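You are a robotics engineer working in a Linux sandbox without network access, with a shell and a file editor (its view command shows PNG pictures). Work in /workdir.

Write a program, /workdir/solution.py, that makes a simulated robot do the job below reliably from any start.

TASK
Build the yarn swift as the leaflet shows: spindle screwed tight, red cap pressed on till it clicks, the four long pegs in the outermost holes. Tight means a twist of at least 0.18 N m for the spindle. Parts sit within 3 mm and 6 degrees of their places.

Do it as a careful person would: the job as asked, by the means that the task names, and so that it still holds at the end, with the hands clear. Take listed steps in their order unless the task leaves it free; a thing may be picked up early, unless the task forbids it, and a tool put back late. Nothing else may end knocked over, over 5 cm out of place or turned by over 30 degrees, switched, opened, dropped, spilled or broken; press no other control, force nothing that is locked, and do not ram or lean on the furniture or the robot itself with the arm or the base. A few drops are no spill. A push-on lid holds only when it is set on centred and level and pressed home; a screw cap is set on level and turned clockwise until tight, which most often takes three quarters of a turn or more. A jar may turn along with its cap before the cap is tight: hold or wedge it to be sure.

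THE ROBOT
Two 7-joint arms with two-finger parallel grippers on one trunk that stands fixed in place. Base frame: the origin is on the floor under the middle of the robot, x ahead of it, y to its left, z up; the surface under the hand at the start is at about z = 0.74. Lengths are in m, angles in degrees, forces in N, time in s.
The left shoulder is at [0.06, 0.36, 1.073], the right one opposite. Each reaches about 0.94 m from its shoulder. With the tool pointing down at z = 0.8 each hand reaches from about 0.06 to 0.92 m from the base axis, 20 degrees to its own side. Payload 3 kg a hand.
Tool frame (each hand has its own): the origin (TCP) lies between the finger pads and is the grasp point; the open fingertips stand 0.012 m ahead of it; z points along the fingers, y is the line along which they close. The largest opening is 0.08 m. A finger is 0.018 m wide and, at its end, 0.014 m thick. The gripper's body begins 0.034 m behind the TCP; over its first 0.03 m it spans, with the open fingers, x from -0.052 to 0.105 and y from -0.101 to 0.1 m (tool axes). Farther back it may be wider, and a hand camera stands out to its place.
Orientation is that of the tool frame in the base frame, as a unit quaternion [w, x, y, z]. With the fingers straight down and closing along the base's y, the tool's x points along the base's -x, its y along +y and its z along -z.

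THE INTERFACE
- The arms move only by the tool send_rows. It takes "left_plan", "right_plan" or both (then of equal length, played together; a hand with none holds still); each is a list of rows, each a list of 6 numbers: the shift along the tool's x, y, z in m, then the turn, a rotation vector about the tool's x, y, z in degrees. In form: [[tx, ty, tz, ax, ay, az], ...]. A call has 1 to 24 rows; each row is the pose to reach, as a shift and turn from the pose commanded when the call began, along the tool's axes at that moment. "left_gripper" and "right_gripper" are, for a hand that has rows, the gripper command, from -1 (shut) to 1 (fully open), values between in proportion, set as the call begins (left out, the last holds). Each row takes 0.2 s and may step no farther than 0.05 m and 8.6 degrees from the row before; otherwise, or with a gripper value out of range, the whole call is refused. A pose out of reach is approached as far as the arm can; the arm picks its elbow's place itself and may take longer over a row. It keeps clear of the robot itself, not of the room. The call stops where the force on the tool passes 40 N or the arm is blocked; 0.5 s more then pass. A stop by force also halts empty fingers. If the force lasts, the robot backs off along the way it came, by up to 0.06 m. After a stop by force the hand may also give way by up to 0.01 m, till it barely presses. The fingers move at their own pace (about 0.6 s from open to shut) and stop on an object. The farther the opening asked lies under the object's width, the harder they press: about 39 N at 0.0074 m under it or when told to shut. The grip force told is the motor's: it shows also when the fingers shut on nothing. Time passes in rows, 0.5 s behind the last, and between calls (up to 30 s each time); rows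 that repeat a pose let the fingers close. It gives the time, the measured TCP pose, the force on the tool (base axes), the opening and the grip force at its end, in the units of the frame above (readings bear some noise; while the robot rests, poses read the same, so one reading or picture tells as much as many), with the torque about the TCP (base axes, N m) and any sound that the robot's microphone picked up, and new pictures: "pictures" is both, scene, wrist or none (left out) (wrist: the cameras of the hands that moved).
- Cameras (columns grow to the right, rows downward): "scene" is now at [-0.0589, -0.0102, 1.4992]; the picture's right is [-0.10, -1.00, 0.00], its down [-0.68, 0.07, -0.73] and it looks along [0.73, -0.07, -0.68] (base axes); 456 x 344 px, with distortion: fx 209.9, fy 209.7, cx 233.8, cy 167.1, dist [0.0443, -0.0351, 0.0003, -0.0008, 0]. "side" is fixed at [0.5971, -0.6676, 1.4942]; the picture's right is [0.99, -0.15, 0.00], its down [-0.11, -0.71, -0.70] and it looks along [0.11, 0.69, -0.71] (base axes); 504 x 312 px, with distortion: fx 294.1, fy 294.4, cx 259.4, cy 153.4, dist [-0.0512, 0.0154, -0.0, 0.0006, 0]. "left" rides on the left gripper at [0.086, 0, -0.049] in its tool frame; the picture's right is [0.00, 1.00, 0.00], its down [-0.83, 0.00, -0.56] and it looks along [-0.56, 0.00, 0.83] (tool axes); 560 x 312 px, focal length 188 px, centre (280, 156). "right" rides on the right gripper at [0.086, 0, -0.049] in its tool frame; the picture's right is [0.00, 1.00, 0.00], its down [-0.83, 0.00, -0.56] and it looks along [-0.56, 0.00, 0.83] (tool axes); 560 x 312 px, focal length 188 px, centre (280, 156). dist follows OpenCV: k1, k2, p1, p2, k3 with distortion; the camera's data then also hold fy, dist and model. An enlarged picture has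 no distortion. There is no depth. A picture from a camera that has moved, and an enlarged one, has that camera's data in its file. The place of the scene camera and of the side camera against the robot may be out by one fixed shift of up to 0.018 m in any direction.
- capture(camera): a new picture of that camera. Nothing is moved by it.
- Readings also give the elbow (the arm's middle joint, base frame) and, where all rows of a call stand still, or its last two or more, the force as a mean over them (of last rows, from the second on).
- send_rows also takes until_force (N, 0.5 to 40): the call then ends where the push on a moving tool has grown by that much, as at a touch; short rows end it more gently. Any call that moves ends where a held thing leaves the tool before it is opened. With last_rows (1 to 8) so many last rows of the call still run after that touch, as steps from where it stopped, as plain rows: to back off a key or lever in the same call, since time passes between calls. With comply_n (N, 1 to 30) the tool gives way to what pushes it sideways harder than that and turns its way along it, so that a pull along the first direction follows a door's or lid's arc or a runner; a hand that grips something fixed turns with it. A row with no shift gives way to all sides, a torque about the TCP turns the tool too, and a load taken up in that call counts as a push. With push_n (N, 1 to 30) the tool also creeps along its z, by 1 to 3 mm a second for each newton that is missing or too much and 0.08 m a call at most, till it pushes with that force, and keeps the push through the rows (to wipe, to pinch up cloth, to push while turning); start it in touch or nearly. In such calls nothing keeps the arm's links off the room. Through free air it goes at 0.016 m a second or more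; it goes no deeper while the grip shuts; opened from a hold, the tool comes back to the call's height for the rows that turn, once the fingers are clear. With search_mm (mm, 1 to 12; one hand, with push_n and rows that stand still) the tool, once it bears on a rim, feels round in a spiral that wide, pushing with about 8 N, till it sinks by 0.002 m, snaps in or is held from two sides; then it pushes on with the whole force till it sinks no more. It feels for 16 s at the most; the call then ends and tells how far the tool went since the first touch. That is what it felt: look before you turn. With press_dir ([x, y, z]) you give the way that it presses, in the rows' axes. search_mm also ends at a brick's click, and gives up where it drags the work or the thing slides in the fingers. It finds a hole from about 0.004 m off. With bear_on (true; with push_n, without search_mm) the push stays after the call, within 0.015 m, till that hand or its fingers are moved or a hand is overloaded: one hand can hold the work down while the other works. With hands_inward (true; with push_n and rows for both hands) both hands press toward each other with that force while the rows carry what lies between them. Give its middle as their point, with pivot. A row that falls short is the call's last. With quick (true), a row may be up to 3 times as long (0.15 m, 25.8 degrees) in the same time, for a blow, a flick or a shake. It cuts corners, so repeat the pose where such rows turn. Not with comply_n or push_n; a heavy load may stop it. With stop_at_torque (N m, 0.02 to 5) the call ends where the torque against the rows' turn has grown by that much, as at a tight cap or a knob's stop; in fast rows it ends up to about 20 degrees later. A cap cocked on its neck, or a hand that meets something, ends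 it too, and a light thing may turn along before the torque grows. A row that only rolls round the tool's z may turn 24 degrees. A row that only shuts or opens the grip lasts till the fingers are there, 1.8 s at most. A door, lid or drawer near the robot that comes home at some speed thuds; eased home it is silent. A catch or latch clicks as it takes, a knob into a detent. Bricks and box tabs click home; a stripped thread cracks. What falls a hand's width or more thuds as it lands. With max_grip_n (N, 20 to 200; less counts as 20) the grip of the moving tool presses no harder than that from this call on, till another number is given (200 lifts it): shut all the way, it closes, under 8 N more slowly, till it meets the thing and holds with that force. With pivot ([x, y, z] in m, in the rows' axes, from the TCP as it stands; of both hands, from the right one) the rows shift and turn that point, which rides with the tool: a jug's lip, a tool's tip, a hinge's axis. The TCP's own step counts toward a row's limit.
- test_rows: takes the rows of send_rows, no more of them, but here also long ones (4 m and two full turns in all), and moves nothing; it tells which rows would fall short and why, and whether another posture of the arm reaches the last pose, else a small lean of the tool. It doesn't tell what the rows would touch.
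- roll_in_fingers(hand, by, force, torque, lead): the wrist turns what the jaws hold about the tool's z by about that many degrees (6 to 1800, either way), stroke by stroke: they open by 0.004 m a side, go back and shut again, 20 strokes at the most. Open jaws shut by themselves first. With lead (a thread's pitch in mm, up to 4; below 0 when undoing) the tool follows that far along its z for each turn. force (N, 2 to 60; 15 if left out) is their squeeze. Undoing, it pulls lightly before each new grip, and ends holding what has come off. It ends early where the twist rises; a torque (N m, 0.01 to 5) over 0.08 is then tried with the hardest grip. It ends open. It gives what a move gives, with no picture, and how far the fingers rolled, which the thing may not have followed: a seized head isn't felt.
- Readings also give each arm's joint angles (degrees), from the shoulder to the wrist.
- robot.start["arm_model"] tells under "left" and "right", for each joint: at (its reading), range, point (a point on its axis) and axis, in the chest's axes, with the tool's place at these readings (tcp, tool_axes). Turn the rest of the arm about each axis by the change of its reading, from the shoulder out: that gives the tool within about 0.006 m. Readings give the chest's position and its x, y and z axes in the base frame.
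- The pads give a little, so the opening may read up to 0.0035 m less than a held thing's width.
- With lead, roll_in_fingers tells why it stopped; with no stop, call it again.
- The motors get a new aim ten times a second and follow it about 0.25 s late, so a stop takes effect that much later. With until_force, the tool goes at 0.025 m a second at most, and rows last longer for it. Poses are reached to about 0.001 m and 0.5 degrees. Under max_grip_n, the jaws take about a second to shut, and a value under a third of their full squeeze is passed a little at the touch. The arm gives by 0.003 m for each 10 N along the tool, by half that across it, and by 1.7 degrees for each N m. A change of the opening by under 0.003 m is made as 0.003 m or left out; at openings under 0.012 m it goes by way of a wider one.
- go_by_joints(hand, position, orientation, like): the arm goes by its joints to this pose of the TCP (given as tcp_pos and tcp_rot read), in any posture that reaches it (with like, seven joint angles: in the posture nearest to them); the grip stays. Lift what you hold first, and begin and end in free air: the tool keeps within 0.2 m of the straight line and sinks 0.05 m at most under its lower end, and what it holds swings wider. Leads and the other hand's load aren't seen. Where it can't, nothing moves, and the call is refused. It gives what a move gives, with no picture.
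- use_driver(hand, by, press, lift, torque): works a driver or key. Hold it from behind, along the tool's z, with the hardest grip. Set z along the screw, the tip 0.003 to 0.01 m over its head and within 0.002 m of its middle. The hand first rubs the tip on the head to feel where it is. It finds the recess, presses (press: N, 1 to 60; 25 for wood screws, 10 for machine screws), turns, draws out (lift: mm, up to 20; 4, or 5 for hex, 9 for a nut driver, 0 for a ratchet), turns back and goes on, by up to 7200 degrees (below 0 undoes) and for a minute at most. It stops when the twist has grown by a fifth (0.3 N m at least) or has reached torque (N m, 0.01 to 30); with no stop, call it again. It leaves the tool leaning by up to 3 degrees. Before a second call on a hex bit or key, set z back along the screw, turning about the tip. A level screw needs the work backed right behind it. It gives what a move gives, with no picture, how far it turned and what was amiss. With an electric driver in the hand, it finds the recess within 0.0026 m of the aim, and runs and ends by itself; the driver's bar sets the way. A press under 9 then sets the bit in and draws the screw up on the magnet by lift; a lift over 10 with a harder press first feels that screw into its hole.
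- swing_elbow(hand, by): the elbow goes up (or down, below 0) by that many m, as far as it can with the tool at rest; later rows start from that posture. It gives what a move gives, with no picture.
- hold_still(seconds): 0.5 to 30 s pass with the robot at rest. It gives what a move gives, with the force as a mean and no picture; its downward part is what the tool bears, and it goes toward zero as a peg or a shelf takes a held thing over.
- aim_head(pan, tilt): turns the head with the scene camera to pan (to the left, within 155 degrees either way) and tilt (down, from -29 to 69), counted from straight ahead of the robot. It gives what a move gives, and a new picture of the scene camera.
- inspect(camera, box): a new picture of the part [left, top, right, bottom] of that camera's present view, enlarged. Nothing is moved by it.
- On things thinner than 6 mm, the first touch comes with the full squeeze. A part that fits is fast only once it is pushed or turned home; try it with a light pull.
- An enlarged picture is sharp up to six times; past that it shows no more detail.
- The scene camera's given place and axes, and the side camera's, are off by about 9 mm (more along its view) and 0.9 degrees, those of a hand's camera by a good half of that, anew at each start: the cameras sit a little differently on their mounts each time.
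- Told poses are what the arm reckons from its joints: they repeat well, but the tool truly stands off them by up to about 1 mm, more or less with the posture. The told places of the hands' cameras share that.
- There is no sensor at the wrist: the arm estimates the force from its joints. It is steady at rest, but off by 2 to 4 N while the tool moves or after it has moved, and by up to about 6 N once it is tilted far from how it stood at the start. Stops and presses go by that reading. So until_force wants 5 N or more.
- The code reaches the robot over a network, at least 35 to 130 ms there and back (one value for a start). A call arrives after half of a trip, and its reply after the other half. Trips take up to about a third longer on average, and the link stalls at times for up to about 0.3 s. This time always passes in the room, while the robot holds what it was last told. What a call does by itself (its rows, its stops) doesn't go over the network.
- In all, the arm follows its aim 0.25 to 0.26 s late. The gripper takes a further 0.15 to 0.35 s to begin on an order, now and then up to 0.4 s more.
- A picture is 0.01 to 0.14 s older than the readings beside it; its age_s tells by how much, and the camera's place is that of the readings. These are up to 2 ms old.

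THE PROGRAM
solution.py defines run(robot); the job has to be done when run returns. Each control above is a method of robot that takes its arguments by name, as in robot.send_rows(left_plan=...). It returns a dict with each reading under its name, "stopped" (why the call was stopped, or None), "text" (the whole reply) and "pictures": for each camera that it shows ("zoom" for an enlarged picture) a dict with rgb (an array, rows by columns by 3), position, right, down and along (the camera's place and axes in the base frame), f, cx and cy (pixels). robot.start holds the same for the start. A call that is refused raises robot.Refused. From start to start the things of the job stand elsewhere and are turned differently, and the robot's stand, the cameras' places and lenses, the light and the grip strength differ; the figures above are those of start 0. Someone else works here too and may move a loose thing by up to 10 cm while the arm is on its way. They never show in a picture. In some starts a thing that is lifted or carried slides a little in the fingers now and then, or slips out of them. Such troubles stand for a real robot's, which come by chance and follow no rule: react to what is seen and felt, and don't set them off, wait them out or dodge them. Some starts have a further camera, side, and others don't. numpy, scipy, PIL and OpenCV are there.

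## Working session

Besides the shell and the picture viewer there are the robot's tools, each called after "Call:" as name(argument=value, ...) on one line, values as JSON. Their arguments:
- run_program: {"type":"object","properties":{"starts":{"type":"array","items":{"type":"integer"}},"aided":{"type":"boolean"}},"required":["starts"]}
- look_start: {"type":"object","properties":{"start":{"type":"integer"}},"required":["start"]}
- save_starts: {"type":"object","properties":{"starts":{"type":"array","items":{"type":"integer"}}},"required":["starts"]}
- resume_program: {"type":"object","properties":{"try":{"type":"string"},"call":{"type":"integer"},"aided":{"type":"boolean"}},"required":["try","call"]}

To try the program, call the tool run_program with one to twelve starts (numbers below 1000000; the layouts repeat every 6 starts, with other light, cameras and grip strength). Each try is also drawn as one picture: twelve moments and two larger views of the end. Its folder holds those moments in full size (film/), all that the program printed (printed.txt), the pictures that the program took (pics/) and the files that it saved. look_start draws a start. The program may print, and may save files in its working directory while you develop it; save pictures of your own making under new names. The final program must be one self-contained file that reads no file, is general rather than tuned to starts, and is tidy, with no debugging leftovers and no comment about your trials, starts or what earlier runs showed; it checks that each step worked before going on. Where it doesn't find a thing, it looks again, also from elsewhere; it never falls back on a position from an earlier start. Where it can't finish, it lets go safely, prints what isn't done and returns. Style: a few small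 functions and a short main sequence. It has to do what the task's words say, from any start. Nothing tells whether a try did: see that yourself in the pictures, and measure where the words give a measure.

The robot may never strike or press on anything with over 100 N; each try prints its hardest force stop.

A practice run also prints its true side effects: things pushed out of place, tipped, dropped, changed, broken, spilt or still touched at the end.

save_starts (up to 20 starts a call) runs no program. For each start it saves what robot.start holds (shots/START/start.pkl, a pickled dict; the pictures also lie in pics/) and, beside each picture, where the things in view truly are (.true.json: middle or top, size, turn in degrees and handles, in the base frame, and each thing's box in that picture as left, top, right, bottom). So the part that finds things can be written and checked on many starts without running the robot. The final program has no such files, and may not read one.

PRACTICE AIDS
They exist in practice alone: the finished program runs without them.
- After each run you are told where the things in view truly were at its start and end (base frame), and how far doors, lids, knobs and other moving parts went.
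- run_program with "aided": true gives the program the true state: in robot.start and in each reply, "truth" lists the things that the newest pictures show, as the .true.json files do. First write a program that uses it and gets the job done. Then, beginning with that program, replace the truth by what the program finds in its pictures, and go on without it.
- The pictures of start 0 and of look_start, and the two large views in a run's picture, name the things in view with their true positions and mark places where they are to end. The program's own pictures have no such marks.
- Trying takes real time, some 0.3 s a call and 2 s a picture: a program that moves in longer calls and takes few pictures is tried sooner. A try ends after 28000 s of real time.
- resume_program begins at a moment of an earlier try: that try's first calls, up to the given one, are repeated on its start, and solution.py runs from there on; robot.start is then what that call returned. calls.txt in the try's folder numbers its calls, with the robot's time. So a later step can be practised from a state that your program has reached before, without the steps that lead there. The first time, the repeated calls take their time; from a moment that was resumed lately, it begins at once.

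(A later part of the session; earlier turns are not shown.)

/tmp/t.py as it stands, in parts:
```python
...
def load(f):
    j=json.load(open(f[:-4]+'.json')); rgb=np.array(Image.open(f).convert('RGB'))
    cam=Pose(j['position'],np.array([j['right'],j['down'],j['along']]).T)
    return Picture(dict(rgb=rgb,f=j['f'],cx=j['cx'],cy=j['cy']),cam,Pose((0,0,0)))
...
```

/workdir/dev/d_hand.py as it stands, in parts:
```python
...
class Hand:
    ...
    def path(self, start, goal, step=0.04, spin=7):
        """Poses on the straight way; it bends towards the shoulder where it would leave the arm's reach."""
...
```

View /workdir/runs/064_start41/film.png

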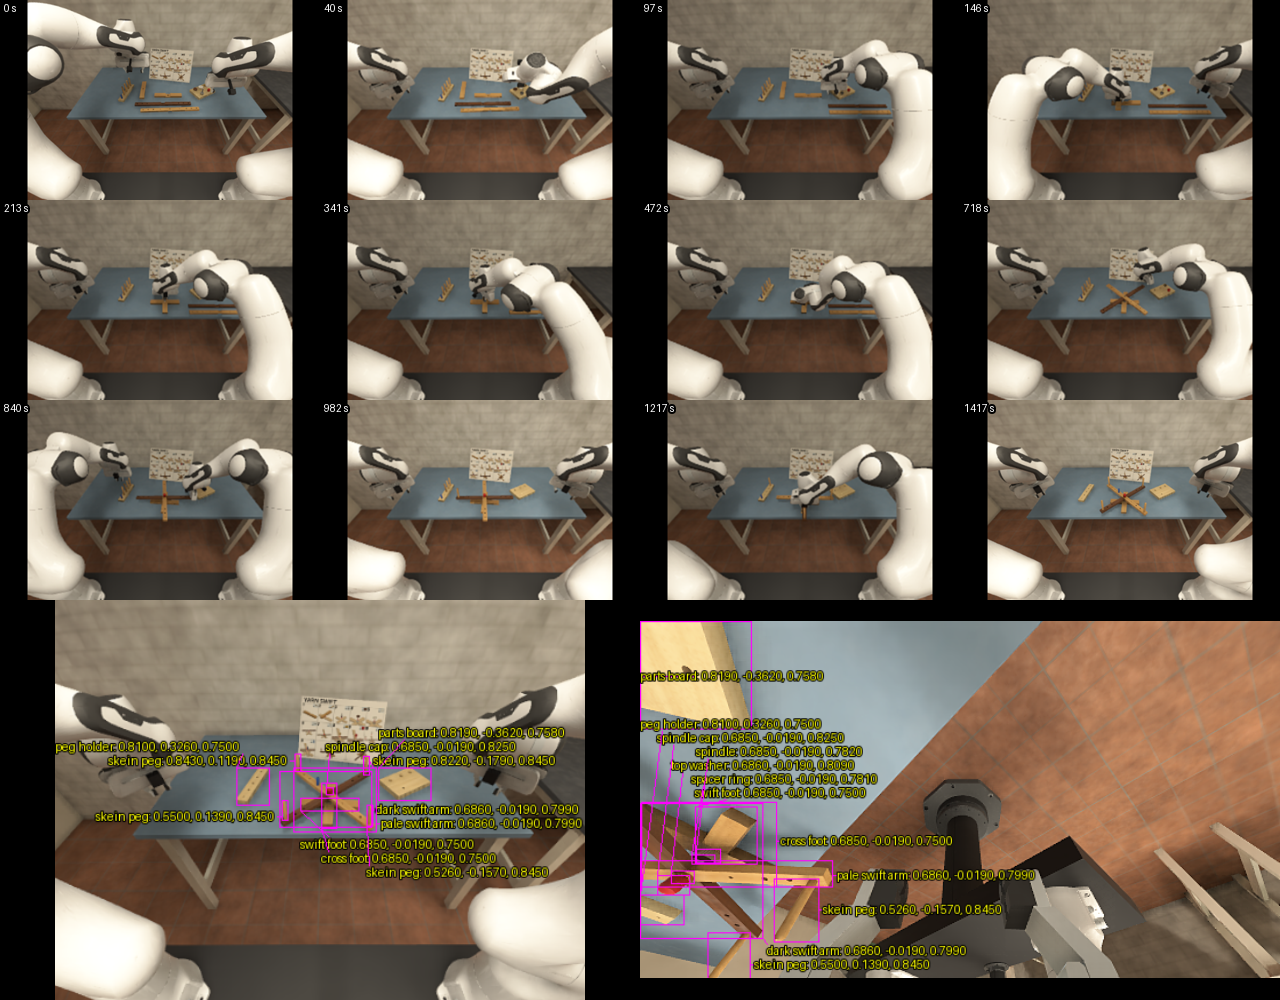

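```bash
cd /workdir; head -5 runs/064_start41/calls.txt | cut -c1-300; grep -n -i "heard\|thud\|snap" runs/064_start4*/calls.txt | cut -c1-200 | head -20
```

```text
1 0.9 s send_rows
2 5.1 s send_rows
3 9.0 s send_rows
4 10.0 s send_rows
5 14.1 s send_rows
```

Call:
run_program(starts=[46,47,48,49,50,51])

```text
start 46: the program ran to its end; ended at 1208 s after 656 calls; force stops 0; side effects: none; picture: runs/065_start46/film.png
truly, at the start (base frame, m): swift foot middle [0.823, -0.053, 0.75], turned -99.0 degrees; cross foot middle [0.89, 0.205, 0.75], turned 1.0 degrees; spacer ring middle [0.846, -0.272, 0.777], turned -96.0 degrees; bearing washer middle [0.84, -0.336, 0.774], turned -96.0 degrees; top washer middle [0.834, -0.391, 0.774], turned -96.0 degrees; dark swift arm middle [0.68, -0.06, 0.748], turned -90.0 degrees; pale swift arm middle [0.622, -0.028, 0.748], turned -93.0 degrees; skein peg middle [0.66, 0.312, 0.798], turned -91.0 degrees; skein peg middle [0.705, 0.311, 0.798], turned -91.0 degrees; skein peg middle [0.75, 0.31, 0.798], turned -91.0 degrees; skein peg middle [0.795, 0.309, 0.798], turned -91.0 degrees; yarn end peg middle [0.615, 0.312, 0.773], turned -91.0 degrees; spindle middle [0.775, -0.279, 0.786], turned -96.0 degrees; spindle cap middle [0.767, -0.359, 0.776], turned -96.0 degrees; parts board middle [0.806, -0.323, 0.758], turned -96.0 degrees
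truly, at the end (base frame, m): swift foot middle [0.682, -0.02, 0.75], turned -97.0 degrees; cross foot middle [0.682, -0.02, 0.75], turned -7.0 degrees; spacer ring middle [0.682, -0.02, 0.781], turned -101.0 degrees; bearing washer middle [0.682, -0.02, 0.788], turned -100.0 degrees; top washer middle [0.83, -0.37, 0.778], turned 179.0 degrees; dark swift arm middle [0.682, -0.02, 0.799], turned -52.0 degrees; pale swift arm middle [0.682, -0.02, 0.799], turned 38.0 degrees; skein peg middle [0.66, 0.312, 0.798], turned -91.0 degrees; skein peg middle [0.705, 0.311, 0.798], turned -91.0 degrees; skein peg middle [0.75, 0.31, 0.798], turned -91.0 degrees; skein peg middle [0.795, 0.309, 0.798], turned -91.0 degrees; yarn end peg middle [0.615, 0.312, 0.773], turned -91.0 degrees; spindle middle [0.682, -0.02, 0.782], turned -117.0 degrees; spindle cap middle [0.767, -0.351, 0.776], turned -95.0 degrees; peg holder middle [0.705, 0.311, 0.75], turned -91.0 degrees; parts board middle [0.805, -0.314, 0.758], turned -95.0 degrees
top washer: the top washer is not seen where it should be
top washer: the top washer is not seen where it should be
top washer: the top washer is not in the fingers
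top washer: the top washer is not seen where it should be
top washer: the top washer is not seen where it should be
top washer: the top washer is not seen where it should be
top washer: the top washer is not seen where it should be
top washer: the top washer is not seen where it should be
Not done: top washer, red cap, skein pegs, yarn end peg, red cap still on, arms between the feet

start 47: the program ran to its end; ended at 1433 s after 857 calls; force stops 0; side effects: none; picture: runs/065_start47/film.png
truly, at the start (base frame, m): swift foot middle [0.769, -0.048, 0.75], turned -91.0 degrees; cross foot middle [0.85, 0.182, 0.75], turned 1.0 degrees; spacer ring middle [0.822, -0.296, 0.777], turned -60.0 degrees; bearing washer middle [0.855, -0.352, 0.774], turned -60.0 degrees; top washer middle [0.883, -0.399, 0.774], turned -60.0 degrees; dark swift arm middle [0.664, -0.003, 0.748], turned -89.0 degrees; pale swift arm middle [0.601, -0.059, 0.748], turned -88.0 degrees; skein peg middle [0.766, 0.336, 0.798], turned -102.0 degrees; skein peg middle [0.81, 0.326, 0.798], turned -102.0 degrees; skein peg middle [0.854, 0.317, 0.798], turned -102.0 degrees; skein peg middle [0.898, 0.307, 0.798], turned -102.0 degrees; yarn end peg middle [0.722, 0.345, 0.773], turned -102.0 degrees; spindle middle [0.769, -0.344, 0.786], turned -60.0 degrees; spindle cap middle [0.809, -0.413, 0.776], turned -60.0 degrees; parts board middle [0.819, -0.361, 0.758], turned -60.0 degrees; peg holder middle [0.81, 0.326, 0.75], turned -102.0 degrees
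truly, at the end (base frame, m): swift foot middle [0.679, -0.022, 0.75], turned -92.0 degrees; cross foot middle [0.679, -0.022, 0.75], turned -2.0 degrees; spacer ring middle [0.679, -0.022, 0.781], turned -76.0 degrees; bearing washer middle [0.679, -0.022, 0.788], turned 161.0 degrees; top washer middle [0.679, -0.022, 0.809], turned 124.0 degrees; dark swift arm middle [0.679, -0.022, 0.799], turned 135.0 degrees; pale swift arm middle [0.679, -0.022, 0.799], turned -134.0 degrees; skein peg middle [0.533, -0.173, 0.845], turned 126.0 degrees; skein peg middle [0.829, -0.169, 0.845], turned -146.0 degrees; skein peg middle [0.825, 0.129, 0.845], turned -57.0 degrees; skein peg middle [0.53, 0.124, 0.845], turned 32.0 degrees; yarn end peg middle [0.731, 0.031, 0.82], turned -55.0 degrees; spindle middle [0.679, -0.022, 0.782], turned -58.0 degrees; spindle cap middle [0.679, -0.022, 0.825], turned -57.0 degrees; parts board middle [0.819, -0.361, 0.758], turned -60.0 degrees; peg holder middle [0.81, 0.326, 0.75], turned -102.0 degrees
pale arm: the pale arm slipped out of the fingers
The swift is built.

start 48: the program ran to its end; ended at 1468 s after 853 calls; force stops 1, the hardest at 40 N; side effects: none; picture: runs/065_start48/film.png
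truly, at the start (base frame, m): swift foot middle [0.806, -0.067, 0.75], turned -117.0 degrees; cross foot middle [0.804, 0.177, 0.75], turned 2.0 degrees; spacer ring middle [0.867, -0.288, 0.777], turned -92.0 degrees; bearing washer middle [0.865, -0.353, 0.774], turned -92.0 degrees; top washer middle [0.864, -0.408, 0.774], turned -92.0 degrees; dark swift arm middle [0.678, -0.097, 0.748], turned -90.0 degrees; pale swift arm middle [0.594, -0.103, 0.748], turned -88.0 degrees; skein peg middle [0.757, 0.283, 0.798], turned -87.0 degrees; skein peg middle [0.802, 0.285, 0.798], turned -87.0 degrees; skein peg middle [0.847, 0.287, 0.798], turned -87.0 degrees; skein peg middle [0.892, 0.289, 0.798], turned -87.0 degrees; yarn end peg middle [0.712, 0.281, 0.773], turned -87.0 degrees; spindle middle [0.796, -0.301, 0.786], turned -92.0 degrees; spindle cap middle [0.794, -0.381, 0.776], turned -92.0 degrees; parts board middle [0.83, -0.342, 0.758], turned -92.0 degrees
truly, at the end (base frame, m): swift foot middle [0.678, -0.02, 0.75], turned -102.0 degrees; cross foot middle [0.678, -0.02, 0.75], turned -12.0 degrees; spacer ring middle [0.678, -0.02, 0.781], turned -76.0 degrees; bearing washer middle [0.679, -0.02, 0.788], turned 39.0 degrees; top washer middle [0.678, -0.02, 0.809], turned 91.0 degrees; dark swift arm middle [0.678, -0.02, 0.799], turned 123.0 degrees; pale swift arm middle [0.678, -0.02, 0.799], turned -146.0 degrees; skein peg middle [0.792, -0.196, 0.845], turned -134.0 degrees; skein peg middle [0.503, -0.136, 0.845], turned 134.0 degrees; skein peg middle [0.565, 0.156, 0.845], turned 46.0 degrees; skein peg middle [0.853, 0.097, 0.845], turned -42.0 degrees; yarn end peg middle [0.74, 0.022, 0.82], turned -58.0 degrees; spindle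 middle [0.678, -0.02, 0.782], turned -108.0 degrees; spindle cap middle [0.678, -0.02, 0.825], turned -93.0 degrees; parts board middle [0.83, -0.342, 0.758], turned -92.0 degrees; peg holder middle [0.802, 0.285, 0.75], turned -87.0 degrees
clear the pale arm away: the right hand was stopped on its way
The swift is built.

start 49: the program ran to its end; ended at 1478 s after 884 calls; force stops 0; side effects: none; picture: runs/065_start49/film.png
truly, at the start (base frame, m): swift foot middle [0.769, -0.037, 0.75], turned -95.0 degrees; cross foot middle [0.809, 0.166, 0.75], turned -3.0 degrees; spacer ring middle [0.865, -0.287, 0.777], turned -89.0 degrees; bearing washer middle [0.866, -0.352, 0.774], turned -89.0 degrees; top washer middle [0.867, -0.407, 0.774], turned -89.0 degrees; dark swift arm middle [0.681, -0.121, 0.748], turned -96.0 degrees; pale swift arm middle [0.571, -0.049, 0.748], turned -89.0 degrees; skein peg middle [0.721, 0.277, 0.798], turned -61.0 degrees; skein peg middle [0.76, 0.299, 0.798], turned -61.0 degrees; skein peg middle [0.8, 0.321, 0.798], turned -61.0 degrees; skein peg middle [0.839, 0.343, 0.798], turned -61.0 degrees; yarn end peg middle [0.682, 0.255, 0.773], turned -61.0 degrees; spindle middle [0.795, -0.303, 0.786], turned -89.0 degrees; spindle cap middle [0.797, -0.383, 0.776], turned -89.0 degrees; parts board middle [0.831, -0.342, 0.758], turned -89.0 degrees; peg holder middle [0.76, 0.299, 0.75], turned -61.0 degrees
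truly, at the end (base frame, m): swift foot middle [0.682, -0.02, 0.75], turned -103.0 degrees; cross foot middle [0.681, -0.02, 0.75], turned -13.0 degrees; spacer ring middle [0.681, -0.019, 0.781], turned -75.0 degrees; bearing washer middle [0.681, -0.02, 0.788], turned -24.0 degrees; top washer middle [0.682, -0.02, 0.809], turned 89.0 degrees; dark swift arm middle [0.682, -0.019, 0.799], turned 122.0 degrees; pale swift arm middle [0.682, -0.019, 0.799], turned -147.0 degrees; skein peg middle [0.793, -0.198, 0.845], turned -110.0 degrees; skein peg middle [0.504, -0.133, 0.845], turned 153.0 degrees; skein peg middle [0.571, 0.158, 0.845], turned 64.0 degrees; skein peg middle [0.858, 0.093, 0.845], turned -24.0 degrees; yarn end peg middle [0.744, 0.021, 0.82], turned 1.0 degrees; spindle middle [0.682, -0.02, 0.782], turned -110.0 degrees; spindle cap middle [0.682, -0.02, 0.825], turned -86.0 degrees; peg holder middle [0.76, 0.299, 0.75], turned -61.0 degrees; parts board middle [0.831, -0.342, 0.758], turned -89.0 degrees
bearing washer: the bearing washer slipped out of the fingers
dark arm: the dark arm slipped out of the fingers
The swift is built.

start 50: the program ran to its end; ended at 1507 s after 933 calls; force stops 0; side effects: none; picture: runs/065_start50/film.png
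truly, at the start (base frame, m): swift foot middle [0.833, -0.005, 0.75], turned -64.0 degrees; cross foot middle [0.805, 0.184, 0.75], turned 7.0 degrees; spacer ring middle [0.837, -0.251, 0.777], turned -79.0 degrees; bearing washer middle [0.849, -0.314, 0.774], turned -79.0 degrees; top washer middle [0.86, -0.368, 0.774], turned -79.0 degrees; dark swift arm middle [0.666, -0.098, 0.748], turned -86.0 degrees; pale swift arm middle [0.592, -0.12, 0.748], turned -92.0 degrees; skein peg middle [0.767, 0.305, 0.798], turned -56.0 degrees; skein peg middle [0.804, 0.33, 0.798], turned -56.0 degrees; skein peg middle [0.842, 0.355, 0.798], turned -56.0 degrees; skein peg middle [0.879, 0.38, 0.798], turned -56.0 degrees; yarn end peg middle [0.729, 0.28, 0.773], turned -56.0 degrees; spindle middle [0.771, -0.278, 0.786], turned -79.0 degrees; spindle cap middle [0.786, -0.357, 0.776], turned -79.0 degrees; peg holder middle [0.804, 0.33, 0.75], turned -56.0 degrees
truly, at the end (base frame, m): swift foot middle [0.677, -0.016, 0.75], turned -94.0 degrees; cross foot middle [0.677, -0.016, 0.75], turned -4.0 degrees; spacer ring middle [0.677, -0.016, 0.781], turned -74.0 degrees; bearing washer middle [0.677, -0.016, 0.788], turned -18.0 degrees; top washer middle [0.677, -0.015, 0.809], turned 103.0 degrees; dark swift arm middle [0.677, -0.015, 0.799], turned 129.0 degrees; pale swift arm middle [0.677, -0.015, 0.799], turned 40.0 degrees; skein peg middle [0.81, -0.178, 0.845], turned -99.0 degrees; skein peg middle [0.516, -0.151, 0.845], turned 163.0 degrees; skein peg middle [0.544, 0.146, 0.845], turned 71.0 degrees; skein peg middle [0.837, 0.12, 0.845], turned -18.0 degrees; yarn end peg middle [0.734, 0.032, 0.82], turned -16.0 degrees; spindle middle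 [0.677, -0.016, 0.782], turned -83.0 degrees; spindle cap middle [0.677, -0.016, 0.825], turned -82.0 degrees; peg holder middle [0.804, 0.33, 0.75], turned -57.0 degrees; parts board middle [0.813, -0.311, 0.758], turned -79.0 degrees
cross foot: the cross foot does not go into the lap
pale arm: the pale arm does not go down
The swift is built.

start 51: the program ran to its end; ended at 1326 s after 835 calls; force stops 0; side effects: none; picture: runs/065_start51/film.png
truly, at the start (base frame, m): swift foot middle [0.815, 0.003, 0.75], turned -55.0 degrees; cross foot middle [0.802, 0.193, 0.75], turned 9.0 degrees; spacer ring middle [0.862, -0.242, 0.777], turned -100.0 degrees; bearing washer middle [0.851, -0.306, 0.774], turned -100.0 degrees; top washer middle [0.841, -0.36, 0.774], turned -100.0 degrees; dark swift arm middle [0.681, -0.11, 0.748], turned -89.0 degrees; pale swift arm middle [0.621, -0.006, 0.748], turned -90.0 degrees; skein peg middle [0.642, 0.313, 0.798], turned -100.0 degrees; skein peg middle [0.686, 0.305, 0.798], turned -100.0 degrees; skein peg middle [0.73, 0.297, 0.798], turned -100.0 degrees; skein peg middle [0.775, 0.289, 0.798], turned -100.0 degrees; yarn end peg middle [0.597, 0.321, 0.773], turned -100.0 degrees; spindle middle [0.79, -0.245, 0.786], turned -100.0 degrees; spindle cap middle [0.777, -0.324, 0.776], turned -100.0 degrees; peg holder middle [0.686, 0.305, 0.75], turned -100.0 degrees; parts board middle [0.818, -0.291, 0.758], turned -100.0 degrees
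truly, at the end (base frame, m): swift foot middle [0.677, -0.008, 0.75], turned -112.0 degrees; cross foot middle [0.677, -0.008, 0.75], turned -22.0 degrees; spacer ring middle [0.677, -0.008, 0.781], turned -88.0 degrees; bearing washer middle [0.677, -0.008, 0.788], turned 0.0 degrees; top washer middle [0.677, -0.008, 0.809], turned 82.0 degrees; dark swift arm middle [0.676, -0.008, 0.799], turned 112.0 degrees; pale swift arm middle [0.676, -0.008, 0.799], turned -158.0 degrees; skein peg middle [0.755, -0.203, 0.845], turned -170.0 degrees; skein peg middle [0.481, -0.087, 0.845], turned 106.0 degrees; skein peg middle [0.599, 0.186, 0.845], turned 10.0 degrees; skein peg middle [0.87, 0.072, 0.845], turned -83.0 degrees; yarn end peg middle [0.745, 0.02, 0.82], turned -81.0 degrees; spindle middle [0.677, -0.008, 0.782], turned -140.0 degrees; spindle cap middle [0.677, -0.008, 0.825], turned -103.0 degrees; peg holder middle [0.686, 0.305, 0.75], turned -100.0 degrees; parts board middle [0.818, -0.291, 0.758], turned -100.0 degrees
The swift is built.
```

```bash
cd /workdir; md5sum solution.py; cp solution.py final_v1.py; ls runs/065_start46 runs/065_start46/pics | head -20; ls runs/065_start46/pics | wc -l; ls runs/065_start46/pics/*.png | tail -90 | xargs -n1 basename | tr '\n' ' '; echo; sed -n 420,660p runs/065_start46/calls.txt | cut -c1-100 | awk '{printf "%s %s %s; ", $1,$2,$4}'; echo; head -40 runs/065_start48/calls.txt | cut -c1-160
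```

```text
fb1d6a4d26b094f3dfee1089dba714dc  solution.py
runs/065_start46:
calls.txt
film
film.png
pics
printed.txt
solution.py

runs/065_start46/pics:
000_left.json
000_left.png
000_right.json
000_right.png
000_scene.json
000_scene.png
000_side.json
000_side.png
009_zoom.json
009_zoom.png
010_zoom.json
472
586_zoom.png 587_zoom.png 588_zoom.png 591_right.png 592_zoom.png 593_zoom.png 594_zoom.png 595_zoom.png 596_zoom.png 599_zoom.png 602_right.png 603_left.png 604_zoom.png 605_zoom.png 608_right.png 609_zoom.png 613_right.png 614_zoom.png 615_zoom.png 616_zoom.png 617_zoom.png 618_zoom.png 620_right.png 621_zoom.png 622_zoom.png 623_zoom.png 624_zoom.png 625_zoom.png 628_right.png 629_zoom.png 630_zoom.png 631_zoom.png 632_zoom.png 633_zoom.png 636_zoom.png 639_right.png 640_left.png 641_zoom.png 642_zoom.png 644_zoom.png 645_zoom.png 648_right.png 649_zoom.png 651_right.png 652_zoom.png 653_zoom.png 654_zoom.png 655_zoom.png 656_zoom.png 659_right.png 660_zoom.png 661_zoom.png 662_zoom.png 663_zoom.png 664_zoom.png 667_right.png 668_zoom.png 669_zoom.png 670_zoom.png 671_zoom.png 672_zoom.png 676_zoom.png 679_right.png 680_left.png 681_zoom.png 682_zoom.png 683_zoom.png 684_zoom.png 685_zoom.png 688_right.png 689_zoom.png 692_right.png 693_zoom.png 694_zoom.png 695_zoom.png 696_zoom.png 697_zoom.png 699_right.png 700_zoom.png 701_zoom.png 702_zoom.png 703_zoom.png 704_zoom.png 708_right.png 709_zoom.png 710_zoom.png 711_zoom.png 712_zoom.png 713_zoom.png 716_zoom.png 
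420 768.9 capture; 421 769.1 inspect; 422 769.6 inspect; 423 771.4 inspect; 424 773.1 inspect; 425 774.8 inspect; 426 777.4 go_by_joints; 427 779.8 send_rows; 428 779.9 capture; 429 780.1 inspect; 430 780.6 inspect; 431 782.4 inspect; 432 784.2 inspect; 433 786.3 inspect; 434 788.4 inspect; 435 791.8 send_rows; 436 795.1 send_rows; 437 795.2 inspect; 438 798.5 send_rows; 439 803.3 send_rows; 440 803.4 capture; 441 803.4 capture; 442 804.2 inspect; 443 806.9 inspect; 444 807.4 inspect; 445 807.9 inspect; 446 812.2 send_rows; 447 815.2 send_rows; 448 815.2 capture; 449 815.9 inspect; 450 821.7 go_by_joints; 451 825.1 send_rows; 452 825.2 capture; 453 825.4 inspect; 454 826.0 inspect; 455 827.8 inspect; 456 829.8 inspect; 457 831.8 inspect; 458 833.4 inspect; 459 836.5 send_rows; 460 840.0 send_rows; 461 840.0 inspect; 462 842.9 send_rows; 463 845.1 send_rows; 464 846.1 send_rows; 465 847.1 send_rows; 466 848.1 send_rows; 467 854.5 send_rows; 468 856.5 send_rows; 469 860.1 send_rows; 470 864.1 send_rows; 471 864.2 capture; 472 864.3 capture; 473 865.1 inspect; 474 868.0 inspect; 475 868.6 inspect; 476 869.1 inspect; 477 873.6 send_rows; 478 876.2 send_rows; 479 876.2 capture; 480 877.0 inspect; 481 881.2 send_rows; 482 881.3 capture; 483 881.6 inspect; 484 883.5 inspect; 485 886.0 inspect; 486 888.1 inspect; 487 889.1 inspect; 488 892.8 send_rows; 489 892.9 capture; 490 893.1 inspect; 491 895.1 inspect; 492 897.1 inspect; 493 899.2 inspect; 494 901.6 inspect; 495 904.5 go_by_joints; 496 906.9 send_rows; 497 906.9 capture; 498 907.2 inspect; 499 909.0 inspect; 500 910.6 inspect; 501 913.2 inspect; 502 915.3 inspect; 503 919.0 send_rows; 504 922.4 send_rows; 505 922.4 inspect; 506 925.4 send_rows; 507 929.2 send_rows; 508 929.3 capture; 509 929.4 capture; 510 930.2 inspect; 511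 933.1 inspect; 512 937.3 send_rows; 513 938.7 go_by_joints; 514 941.7 send_rows; 515 941.8 capture; 516 942.5 inspect; 517 948.2 go_by_joints; 518 951.5 send_rows; 519 951.6 capture; 520 951.9 inspect; 521 953.7 inspect; 522 955.9 inspect; 523 957.9 inspect; 524 959.6 inspect; 525 962.7 send_rows; 526 962.8 capture; 527 963.1 inspect; 528 965.1 inspect; 529 967.1 inspect; 530 969.2 inspect; 531 970.3 inspect; 532 972.8 go_by_joints; 533 975.4 send_rows; 534 975.5 capture; 535 975.7 inspect; 536 977.6 inspect; 537 979.3 inspect; 538 981.9 inspect; 539 984.2 inspect; 540 987.9 send_rows; 541 991.3 send_rows; 542 991.4 inspect; 543 994.6 send_rows; 544 998.6 send_rows; 545 998.7 capture; 546 998.8 capture; 547 999.7 inspect; 548 1002.7 inspect; 549 1007.2 send_rows; 550 1010.0 send_rows; 551 1010.1 capture; 552 1010.8 inspect; 553 1015.1 go_by_joints; 554 1018.4 send_rows; 555 1018.5 capture; 556 1018.8 inspect; 557 1020.6 inspect; 558 1022.8 inspect; 559 1024.7 inspect; 560 1025.6 inspect; 561 1029.5 send_rows; 562 1029.6 capture; 563 1029.8 inspect; 564 1031.9 inspect; 565 1033.8 inspect; 566 1035.7 inspect; 567 1037.0 inspect; 568 1039.7 go_by_joints; 569 1042.1 send_rows; 570 1042.2 capture; 571 1042.4 inspect; 572 1044.0 inspect; 573 1045.7 inspect; 574 1048.0 inspect; 575 1049.7 inspect; 576 1054.5 send_rows; 577 1057.9 send_rows; 578 1058.0 inspect; 579 1061.2 send_rows; 580 1065.2 send_rows; 581 1065.3 capture; 582 1065.4 capture; 583 1066.2 inspect; 584 1068.9 inspect; 585 1069.4 inspect; 586 1069.9 inspect; 587 1074.5 send_rows; 588 1076.9 send_rows; 589 1077.0 capture; 590 1077.9 inspect; 591 1082.7 send_rows; 592 1082.7 capture; 593 1083.0 inspect; 594 1085.3 inspect; 595 1088.1 inspect; 596 1090.3 inspect; 597 1091.4 inspect; 598 1095.0 go_by_joints; 599 1097.1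 send_rows; 600 1097.2 capture; 601 1097.5 inspect; 602 1099.8 inspect; 603 1102.2 inspect; 604 1104.5 inspect; 605 1106.5 inspect; 606 1109.5 go_by_joints; 607 1111.9 send_rows; 608 1112.0 capture; 609 1112.2 inspect; 610 1114.0 inspect; 611 1115.8 inspect; 612 1118.3 inspect; 613 1120.3 inspect; 614 1125.3 send_rows; 615 1128.7 send_rows; 616 1128.8 inspect; 617 1131.6 send_rows; 618 1135.4 send_rows; 619 1135.5 capture; 620 1135.6 capture; 621 1136.6 inspect; 622 1140.0 inspect; 623 1140.6 inspect; 624 1141.2 inspect; 625 1141.8 inspect; 626 1146.3 send_rows; 627 1149.4 send_rows; 628 1149.5 capture; 629 1150.3 inspect; 630 1156.1 go_by_joints; 631 1159.3 send_rows; 632 1159.4 capture; 633 1159.6 inspect; 634 1161.9 inspect; 635 1164.3 inspect; 636 1166.5 inspect; 637 1167.6 inspect; 638 1171.8 send_rows; 639 1171.9 capture; 640 1172.2 inspect; 641 1174.4 inspect; 642 1176.5 inspect; 643 1178.9 inspect; 644 1181.2 inspect; 645 1184.0 go_by_joints; 646 1186.5 send_rows; 647 1186.6 capture; 648 1186.9 inspect; 649 1188.7 inspect; 650 1190.6 inspect; 651 1193.1 inspect; 652 1195.2 inspect; 653 1200.2 send_rows; 654 1203.6 send_rows; 655 1203.6 inspect; 656 1207.9 send_rows; 
1 1.0 s send_rows
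2 5.2 s send_rows
3 9.3 s send_rows
4 10.3 s send_rows
5 14.5 s send_rows
6 18.8 s send_rows
7 18.9 s inspect
8 19.8 s inspect
9 19.9 s inspect
10 20.7 s inspect
11 20.9 s capture
12 21.0 s capture
13 21.8 s inspect
14 22.7 s inspect
15 23.1 s inspect
16 23.8 s inspect
17 25.0 s inspect
18 26.1 s inspect
19 27.6 s inspect
20 29.1 s inspect
21 30.6 s inspect
22 32.6 s inspect
23 34.1 s inspect
24 39.5 s send_rows
25 45.3 s send_rows
26 50.5 s send_rows
27 54.9 s send_rows
28 55.0 s inspect
29 57.8 s send_rows
30 60.1 s send_rows
31 61.9 s send_rows
32 62.9 s send_rows
33 67.0 s send_rows
34 71.2 s send_rows
35 75.4 s send_rows
36 79.8 s send_rows
37 83.6 s send_rows
38 83.7 s capture
39 83.8 s capture
40 84.5 s inspect
```

View /workdir/runs/065_start46/film.png

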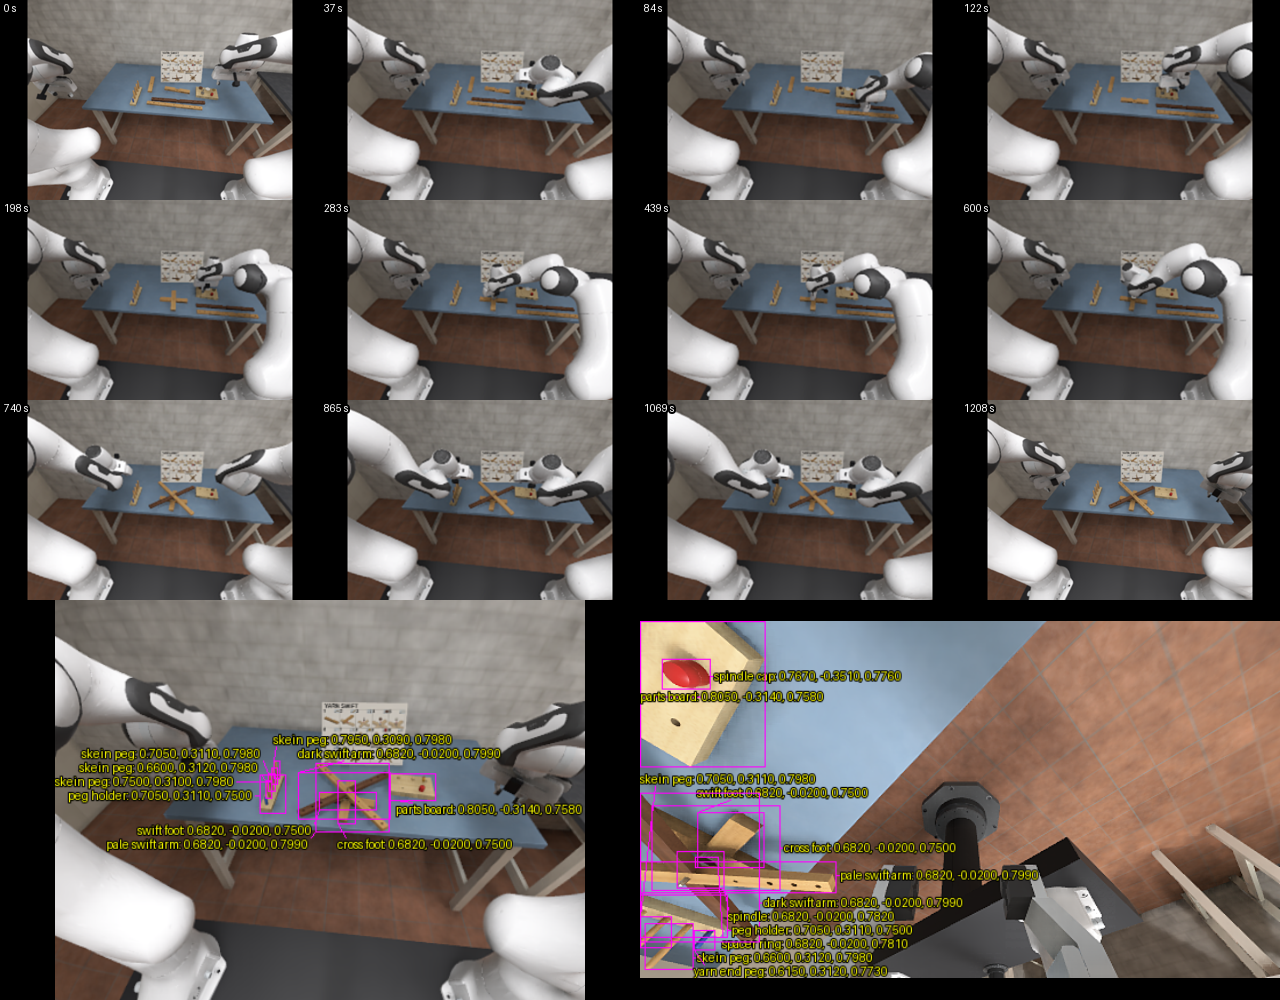

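```bash
cd /workdir; sed -n 385,421p runs/065_start46/calls.txt | awk '{printf "%s %s %s; ", $1,$2,$4}'; echo; ls runs/065_start46/pics/4[2-9]*.png runs/065_start46/pics/5[0-2]*.png | xargs -n1 basename | tr '\n' ' '; cat dev/off.py; cat dev/mont.py
```

```text
385 710.1 send_rows; 386 711.1 send_rows; 387 712.1 send_rows; 388 713.1 send_rows; 389 714.1 send_rows; 390 715.1 send_rows; 391 716.1 send_rows; 392 718.1 send_rows; 393 719.7 send_rows; 394 719.8 inspect; 395 723.6 send_rows; 396 727.1 send_rows; 397 729.1 send_rows; 398 729.2 inspect; 399 732.6 send_rows; 400 736.6 send_rows; 401 736.7 capture; 402 736.8 capture; 403 737.5 inspect; 404 739.9 inspect; 405 744.1 send_rows; 406 745.7 go_by_joints; 407 748.7 send_rows; 408 748.8 capture; 409 749.4 inspect; 410 754.9 go_by_joints; 411 758.1 send_rows; 412 758.1 capture; 413 758.4 inspect; 414 758.9 inspect; 415 760.6 inspect; 416 762.4 inspect; 417 764.6 inspect; 418 766.1 inspect; 419 768.8 send_rows; 420 768.9 capture; 421 769.1 inspect; 
445_zoom.png 449_zoom.png 452_right.png 453_left.png 454_zoom.png 455_zoom.png 460_right.png 461_zoom.png 464_right.png 465_zoom.png 466_zoom.png 467_zoom.png 468_zoom.png 469_zoom.png 470_zoom.png 472_right.png 473_zoom.png 474_zoom.png 475_zoom.png 476_zoom.png 477_zoom.png 481_right.png 482_zoom.png 483_zoom.png 484_zoom.png 485_zoom.png 486_zoom.png 487_zoom.png 490_zoom.png 493_right.png 494_left.png 495_zoom.png 496_zoom.png 497_zoom.png 498_zoom.png 501_right.png 502_zoom.png 506_right.png 507_zoom.png 508_zoom.png 509_zoom.png 510_zoom.png 511_zoom.png 512_zoom.png 515_zoom.png 525_right.png 526_left.png 527_zoom.png 529_zoom.png import json,pickle,glob,sys
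src=''.join(open('/workdir/dev/%s.py'%n).read() for n in 'a_head b_vision c_kit d_hand e_bench f_steps g_main dbg'.split())
exec(src)
np.set_printoptions(precision=4, suppress=True, linewidth=170)
class R: pass
def bench(start):
    r=R(); r.start=pickle.load(open('/workdir/shots/%d/start.pkl'%start,'rb'))
    b=Bench(r); T={}
    for f in sum([glob.glob('/workdir/shots/%d/pics/*.true.json'%k) for k in range(start%6,20,6)],[]):
        j=json.load(open(f)); j=j['things'] if isinstance(j,dict) else j
        for t in j: T[(t['name'],tuple(t['centre']))]=t
    def get(n): return [t for t in T.values() if t['name']==n]
    def P(t,dy=0): return flat(*t['centre'][:2],TABLE,t['yaw']+dy)
    for th,n in ((b.foot,'swift foot'),(b.cross,'cross foot'),(b.dark,'dark swift arm'),(b.pale,'pale swift arm'),(b.board,'parts board')):
        th.pose=P(get(n)[0])
    bl=get('yarn end peg')[0]; b.holder.pose=P(bl,90)*Pose((0.09,0,0))
    for t in b.things:
        if t.tray: t.pose=t.tray.pose*t.slot
    b.edge=0.534
    return b
import sys, cv2, numpy as np, glob, os
def mont(files, out, cols=3, rot=False, label=True, scale=1):
    ims=[]
    for f in files:
        i=cv2.imread(f)
        if rot: i=cv2.rotate(i,cv2.ROTATE_180)
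        if scale!=1: i=cv2.resize(i,None,fx=scale,fy=scale,interpolation=cv2.INTER_AREA if scale<1 else cv2.INTER_CUBIC)
        if label: cv2.putText(i,os.path.basename(f)[:-4],(3,13),0,0.45,(0,255,255),1)
        ims.append(i)
    h=max(i.shape[0] for i in ims); w=max(i.shape[1] for i in ims)
    ims=[cv2.copyMakeBorder(i,0,h-i.shape[0],0,w-i.shape[1],0) for i in ims]
    while len(ims)%cols: ims.append(np.zeros_like(ims[0]))
    cv2.imwrite(out,np.vstack([np.hstack(ims[i:i+cols]) for i in range(0,len(ims),cols)]))
if __name__=='__main__':
    a=sys.argv[1:]; rot='-r' in a
    sc=[float(x[2:]) for x in a if x.startswith('-s')]
    a=[x for x in a if not x.startswith('-')]
    mont(a[2:],a[0],int(a[1]),rot,scale=sc[0] if sc else 1)
```

```bash
cd /workdir; P=runs/065_start46/pics; python dev/mont.py pics/a.png 2 $P/449_zoom.png $P/452_right.png $P/454_zoom.png $P/464_right.png $P/465_zoom.png $P/490_zoom.png $P/515_zoom.png $P/718_zoom.png 2>&1 | tail -1 ; ls $P | tail -4; python dev/mont.py pics/a.png 2 $P/449_zoom.png $P/452_right.png $P/454_zoom.png $P/464_right.png $P/465_zoom.png $P/490_zoom.png $P/515_zoom.png $P/716_zoom.png; cat $P/449_zoom.json
```

```text
AttributeError: 'NoneType' object has no attribute 'shape'
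713_zoom.json
713_zoom.png
716_zoom.json
716_zoom.png
{"position": [0.8897, -0.3932, 0.9373], "right": [-0.0421, -0.9991, -0.0013], "down": [-0.9856, 0.0412, 0.1641], "along": [-0.1639, 0.0081, -0.9864], "f": 837.4, "cx": 282.2, "cy": 31.2, "age_s": 0.017}
```

View /workdir/pics/a.png

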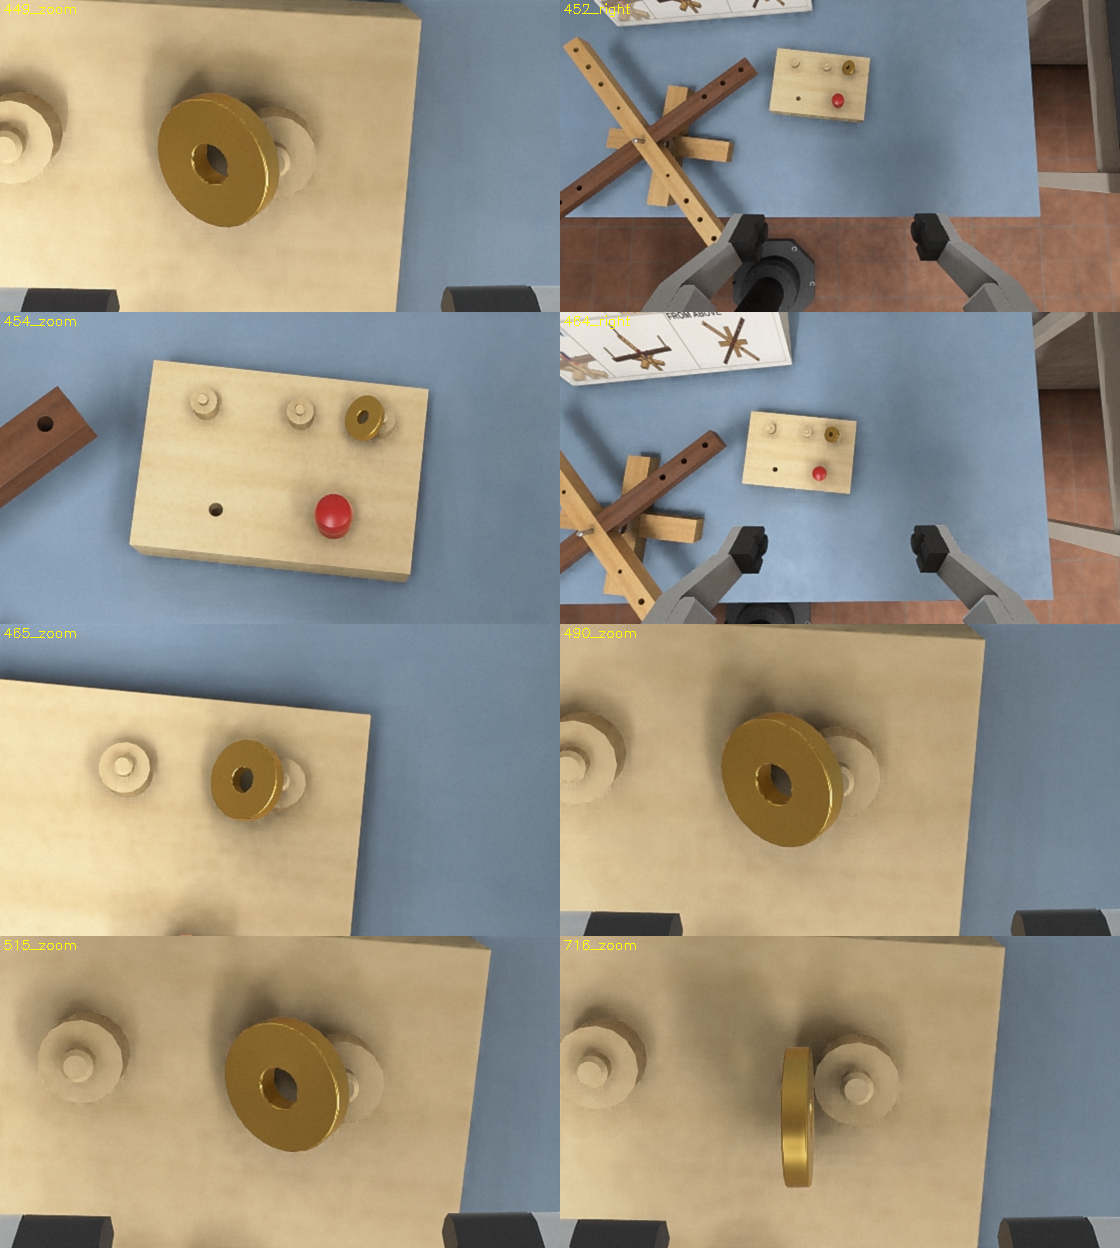

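```bash
cd /workdir; P=runs/065_start46/pics; python - <<'EOF'
import json,glob,numpy as np,os
P='/workdir/runs/065_start46/pics'
w=np.array([0.834,-0.391,0.776])
out=[]
for f in sorted(glob.glob(P+'/*.json')):
    j=json.load(open(f))
    if 'position' not in j: continue
    d=w-np.array(j['position']); z=d@np.array(j['along'])
    if z<=0: continue
    F=j.get('f',j.get('fx')); u=d@np.array(j['right'])/z*F+j['cx']; v=d@np.array(j['down'])/z*F+j['cy']
    if 0<u<560 and 0<v<312 and int(os.path.basename(f)[:3])<450: out.append((os.path.basename(f)[:-5],round(u),round(v),round(F/z/1000,1)))
print(out)
EOF
ls runs/065_start46/film
```

```text
[('000_right', 254, 203, np.float64(0.4)), ('000_scene', 322, 158, np.float64(0.2)), ('000_side', 282, 93, np.float64(0.3)), ('009_zoom', 380, 11, np.float64(0.6)), ('014_right', 366, 52, np.float64(0.5)), ('016_zoom', 393, 103, np.float64(1.5)), ('319_zoom', 481, 51, np.float64(4.2)), ('370_right', 254, 305, np.float64(0.5)), ('449_zoom', 284, 173, np.float64(5.0))]
00_0s.png
01_37s.png
02_84s.png
03_122s.png
04_198s.png
05_283s.png
06_439s.png
07_600s.png
08_740s.png
09_865s.png
10_1069s.png
11_1208s.png
```

```bash
cd /workdir; P=runs/065_start46/pics; ls $P/*.png | xargs -n1 basename | awk -F_ '$1<450' | tr '\n' ' '; python dev/mont.py pics/a.png 2 $P/016_zoom.png $P/319_zoom.png $P/370_right.png $P/449_zoom.png; python dev/mont.py pics/b.png 2 runs/065_start46/film/0[3-8]*.png
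```

```text
000_left.png 000_right.png 000_scene.png 000_side.png 009_zoom.png 010_zoom.png 012_zoom.png 013_zoom.png 014_right.png 015_left.png 016_zoom.png 017_zoom.png 018_zoom.png 020_zoom.png 021_zoom.png 022_zoom.png 024_zoom.png 030_zoom.png 040_right.png 045_zoom.png 047_zoom.png 058_right.png 063_zoom.png 067_right.png 078_right.png 083_right.png 090_zoom.png 098_left.png 101_left.png 102_zoom.png 117_zoom.png 123_zoom.png 131_zoom.png 132_zoom.png 136_zoom.png 137_zoom.png 138_zoom.png 258_zoom.png 268_zoom.png 269_zoom.png 271_zoom.png 277_zoom.png 280_zoom.png 281_zoom.png 316_zoom.png 319_zoom.png 325_zoom.png 329_zoom.png 330_zoom.png 360_zoom.png 364_zoom.png 370_right.png 374_right.png 375_zoom.png 401_zoom.png 405_zoom.png 414_right.png 417_right.png 418_zoom.png 445_zoom.png 449_zoom.png 
```

View /workdir/pics/a.png

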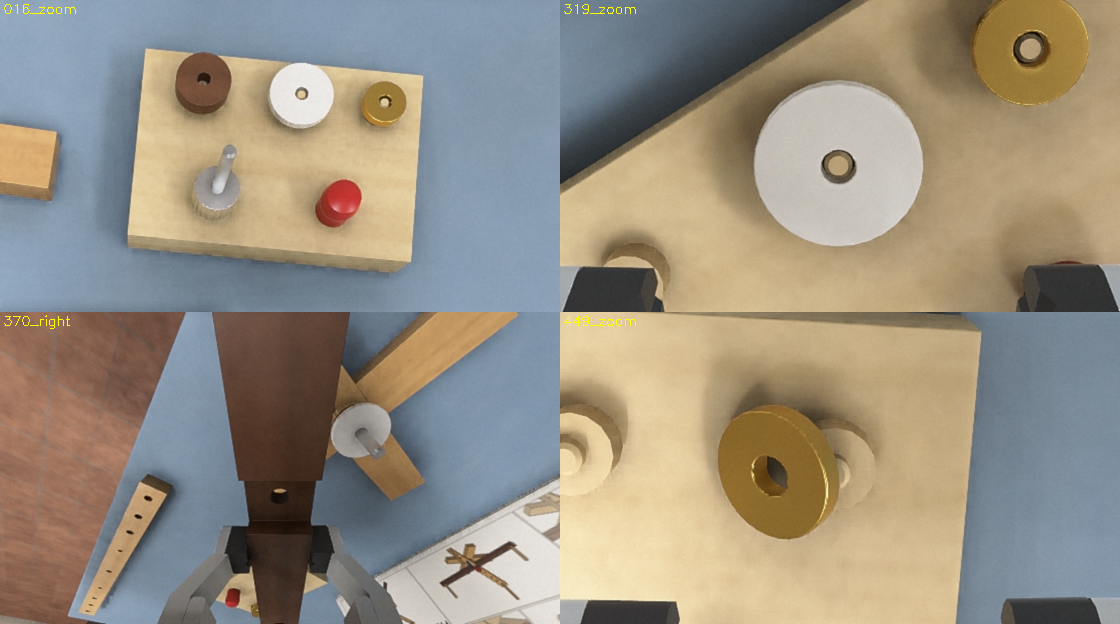

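```bash
cd /workdir; P=runs/065_start46/pics; python dev/mont.py pics/a.png 2 $P/364_zoom.png $P/370_right.png $P/374_right.png $P/405_zoom.png $P/414_right.png $P/417_right.png $P/418_zoom.png $P/445_zoom.png; for n in 364_zoom 370_right 374_right 405_zoom 414_right 417_right; do cat $P/$n.json; echo; done; sed -n 310,372p runs/065_start46/calls.txt | awk '{printf "%s %s %s; ", $1,$2,$4}'
```

```text
{"position": [0.6436, -0.3835, 0.8799], "right": [1.0, 0.0034, 0.0013], "down": [0.0021, -0.8273, 0.5618], "along": [0.0029, -0.5618, -0.8273], "f": 244.7, "cx": 281.3, "cy": 203.2, "age_s": 0.047}
{"position": [0.6005, -0.0126, 0.9165], "right": [0.7861, 0.6181, -0.002], "down": [0.5132, -0.651, 0.5594], "along": [0.3445, -0.4408, -0.8289], "f": 187.9, "cx": 280.0, "cy": 156.0, "age_s": 0.02}
{"position": [0.6007, -0.0124, 0.8968], "right": [0.7818, 0.6233, -0.014], "down": [0.5193, -0.6385, 0.5681], "along": [0.3452, -0.4514, -0.8229], "f": 187.9, "cx": 280.0, "cy": 156.0, "age_s": 0.015}
{"position": [0.5732, -0.3831, 0.8805], "right": [1.0, 0.0095, -0.0022], "down": [0.0091, -0.8258, 0.5639], "along": [0.0035, -0.5639, -0.8259], "f": 244.7, "cx": 277.4, "cy": 203.2, "age_s": 0.015}
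{"position": [0.6748, -0.0999, 0.9164], "right": [-0.6193, 0.7853, -0.0028], "down": [0.6474, 0.5126, 0.5641], "along": [0.4443, 0.3474, -0.8257], "f": 187.9, "cx": 280.0, "cy": 156.0, "age_s": 0.023}
{"position": [0.6745, -0.1016, 0.8961], "right": [-0.6193, 0.7851, 0.0043], "down": [0.646, 0.5064, 0.5713], "along": [0.4463, 0.3566, -0.8207], "f": 187.9, "cx": 280.0, "cy": 156.0, "age_s": 0.027}
310 598.8 send_rows; 311 600.4 send_rows; 312 600.5 inspect; 313 605.9 send_rows; 314 610.7 send_rows; 315 613.1 send_rows; 316 613.2 inspect; 317 616.1 send_rows; 318 618.1 send_rows; 319 620.1 send_rows; 320 624.7 send_rows; 321 629.3 send_rows; 322 629.4 capture; 323 630.9 send_rows; 324 632.5 send_rows; 325 632.5 capture; 326 632.7 inspect; 327 634.3 send_rows; 328 635.5 send_rows; 329 636.5 send_rows; 330 637.5 send_rows; 331 638.5 send_rows; 332 639.5 send_rows; 333 640.5 send_rows; 334 641.5 send_rows; 335 642.5 send_rows; 336 643.5 send_rows; 337 644.5 send_rows; 338 645.5 send_rows; 339 646.5 send_rows; 340 647.5 send_rows; 341 648.5 send_rows; 342 649.5 send_rows; 343 650.5 send_rows; 344 651.5 send_rows; 345 652.5 send_rows; 346 653.5 send_rows; 347 654.5 send_rows; 348 655.4 send_rows; 349 656.4 send_rows; 350 658.4 send_rows; 351 660.0 send_rows; 352 660.1 inspect; 353 664.0 send_rows; 354 667.0 send_rows; 355 667.1 inspect; 356 669.8 send_rows; 357 672.0 send_rows; 358 673.0 send_rows; 359 674.0 send_rows; 360 676.0 send_rows; 361 680.6 send_rows; 362 684.2 send_rows; 363 687.8 send_rows; 364 687.9 capture; 365 689.3 send_rows; 366 691.1 send_rows; 367 691.2 capture; 368 691.4 inspect; 369 693.1 send_rows; 370 695.1 send_rows; 371 696.1 send_rows; 372 697.1 send_rows; 
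```

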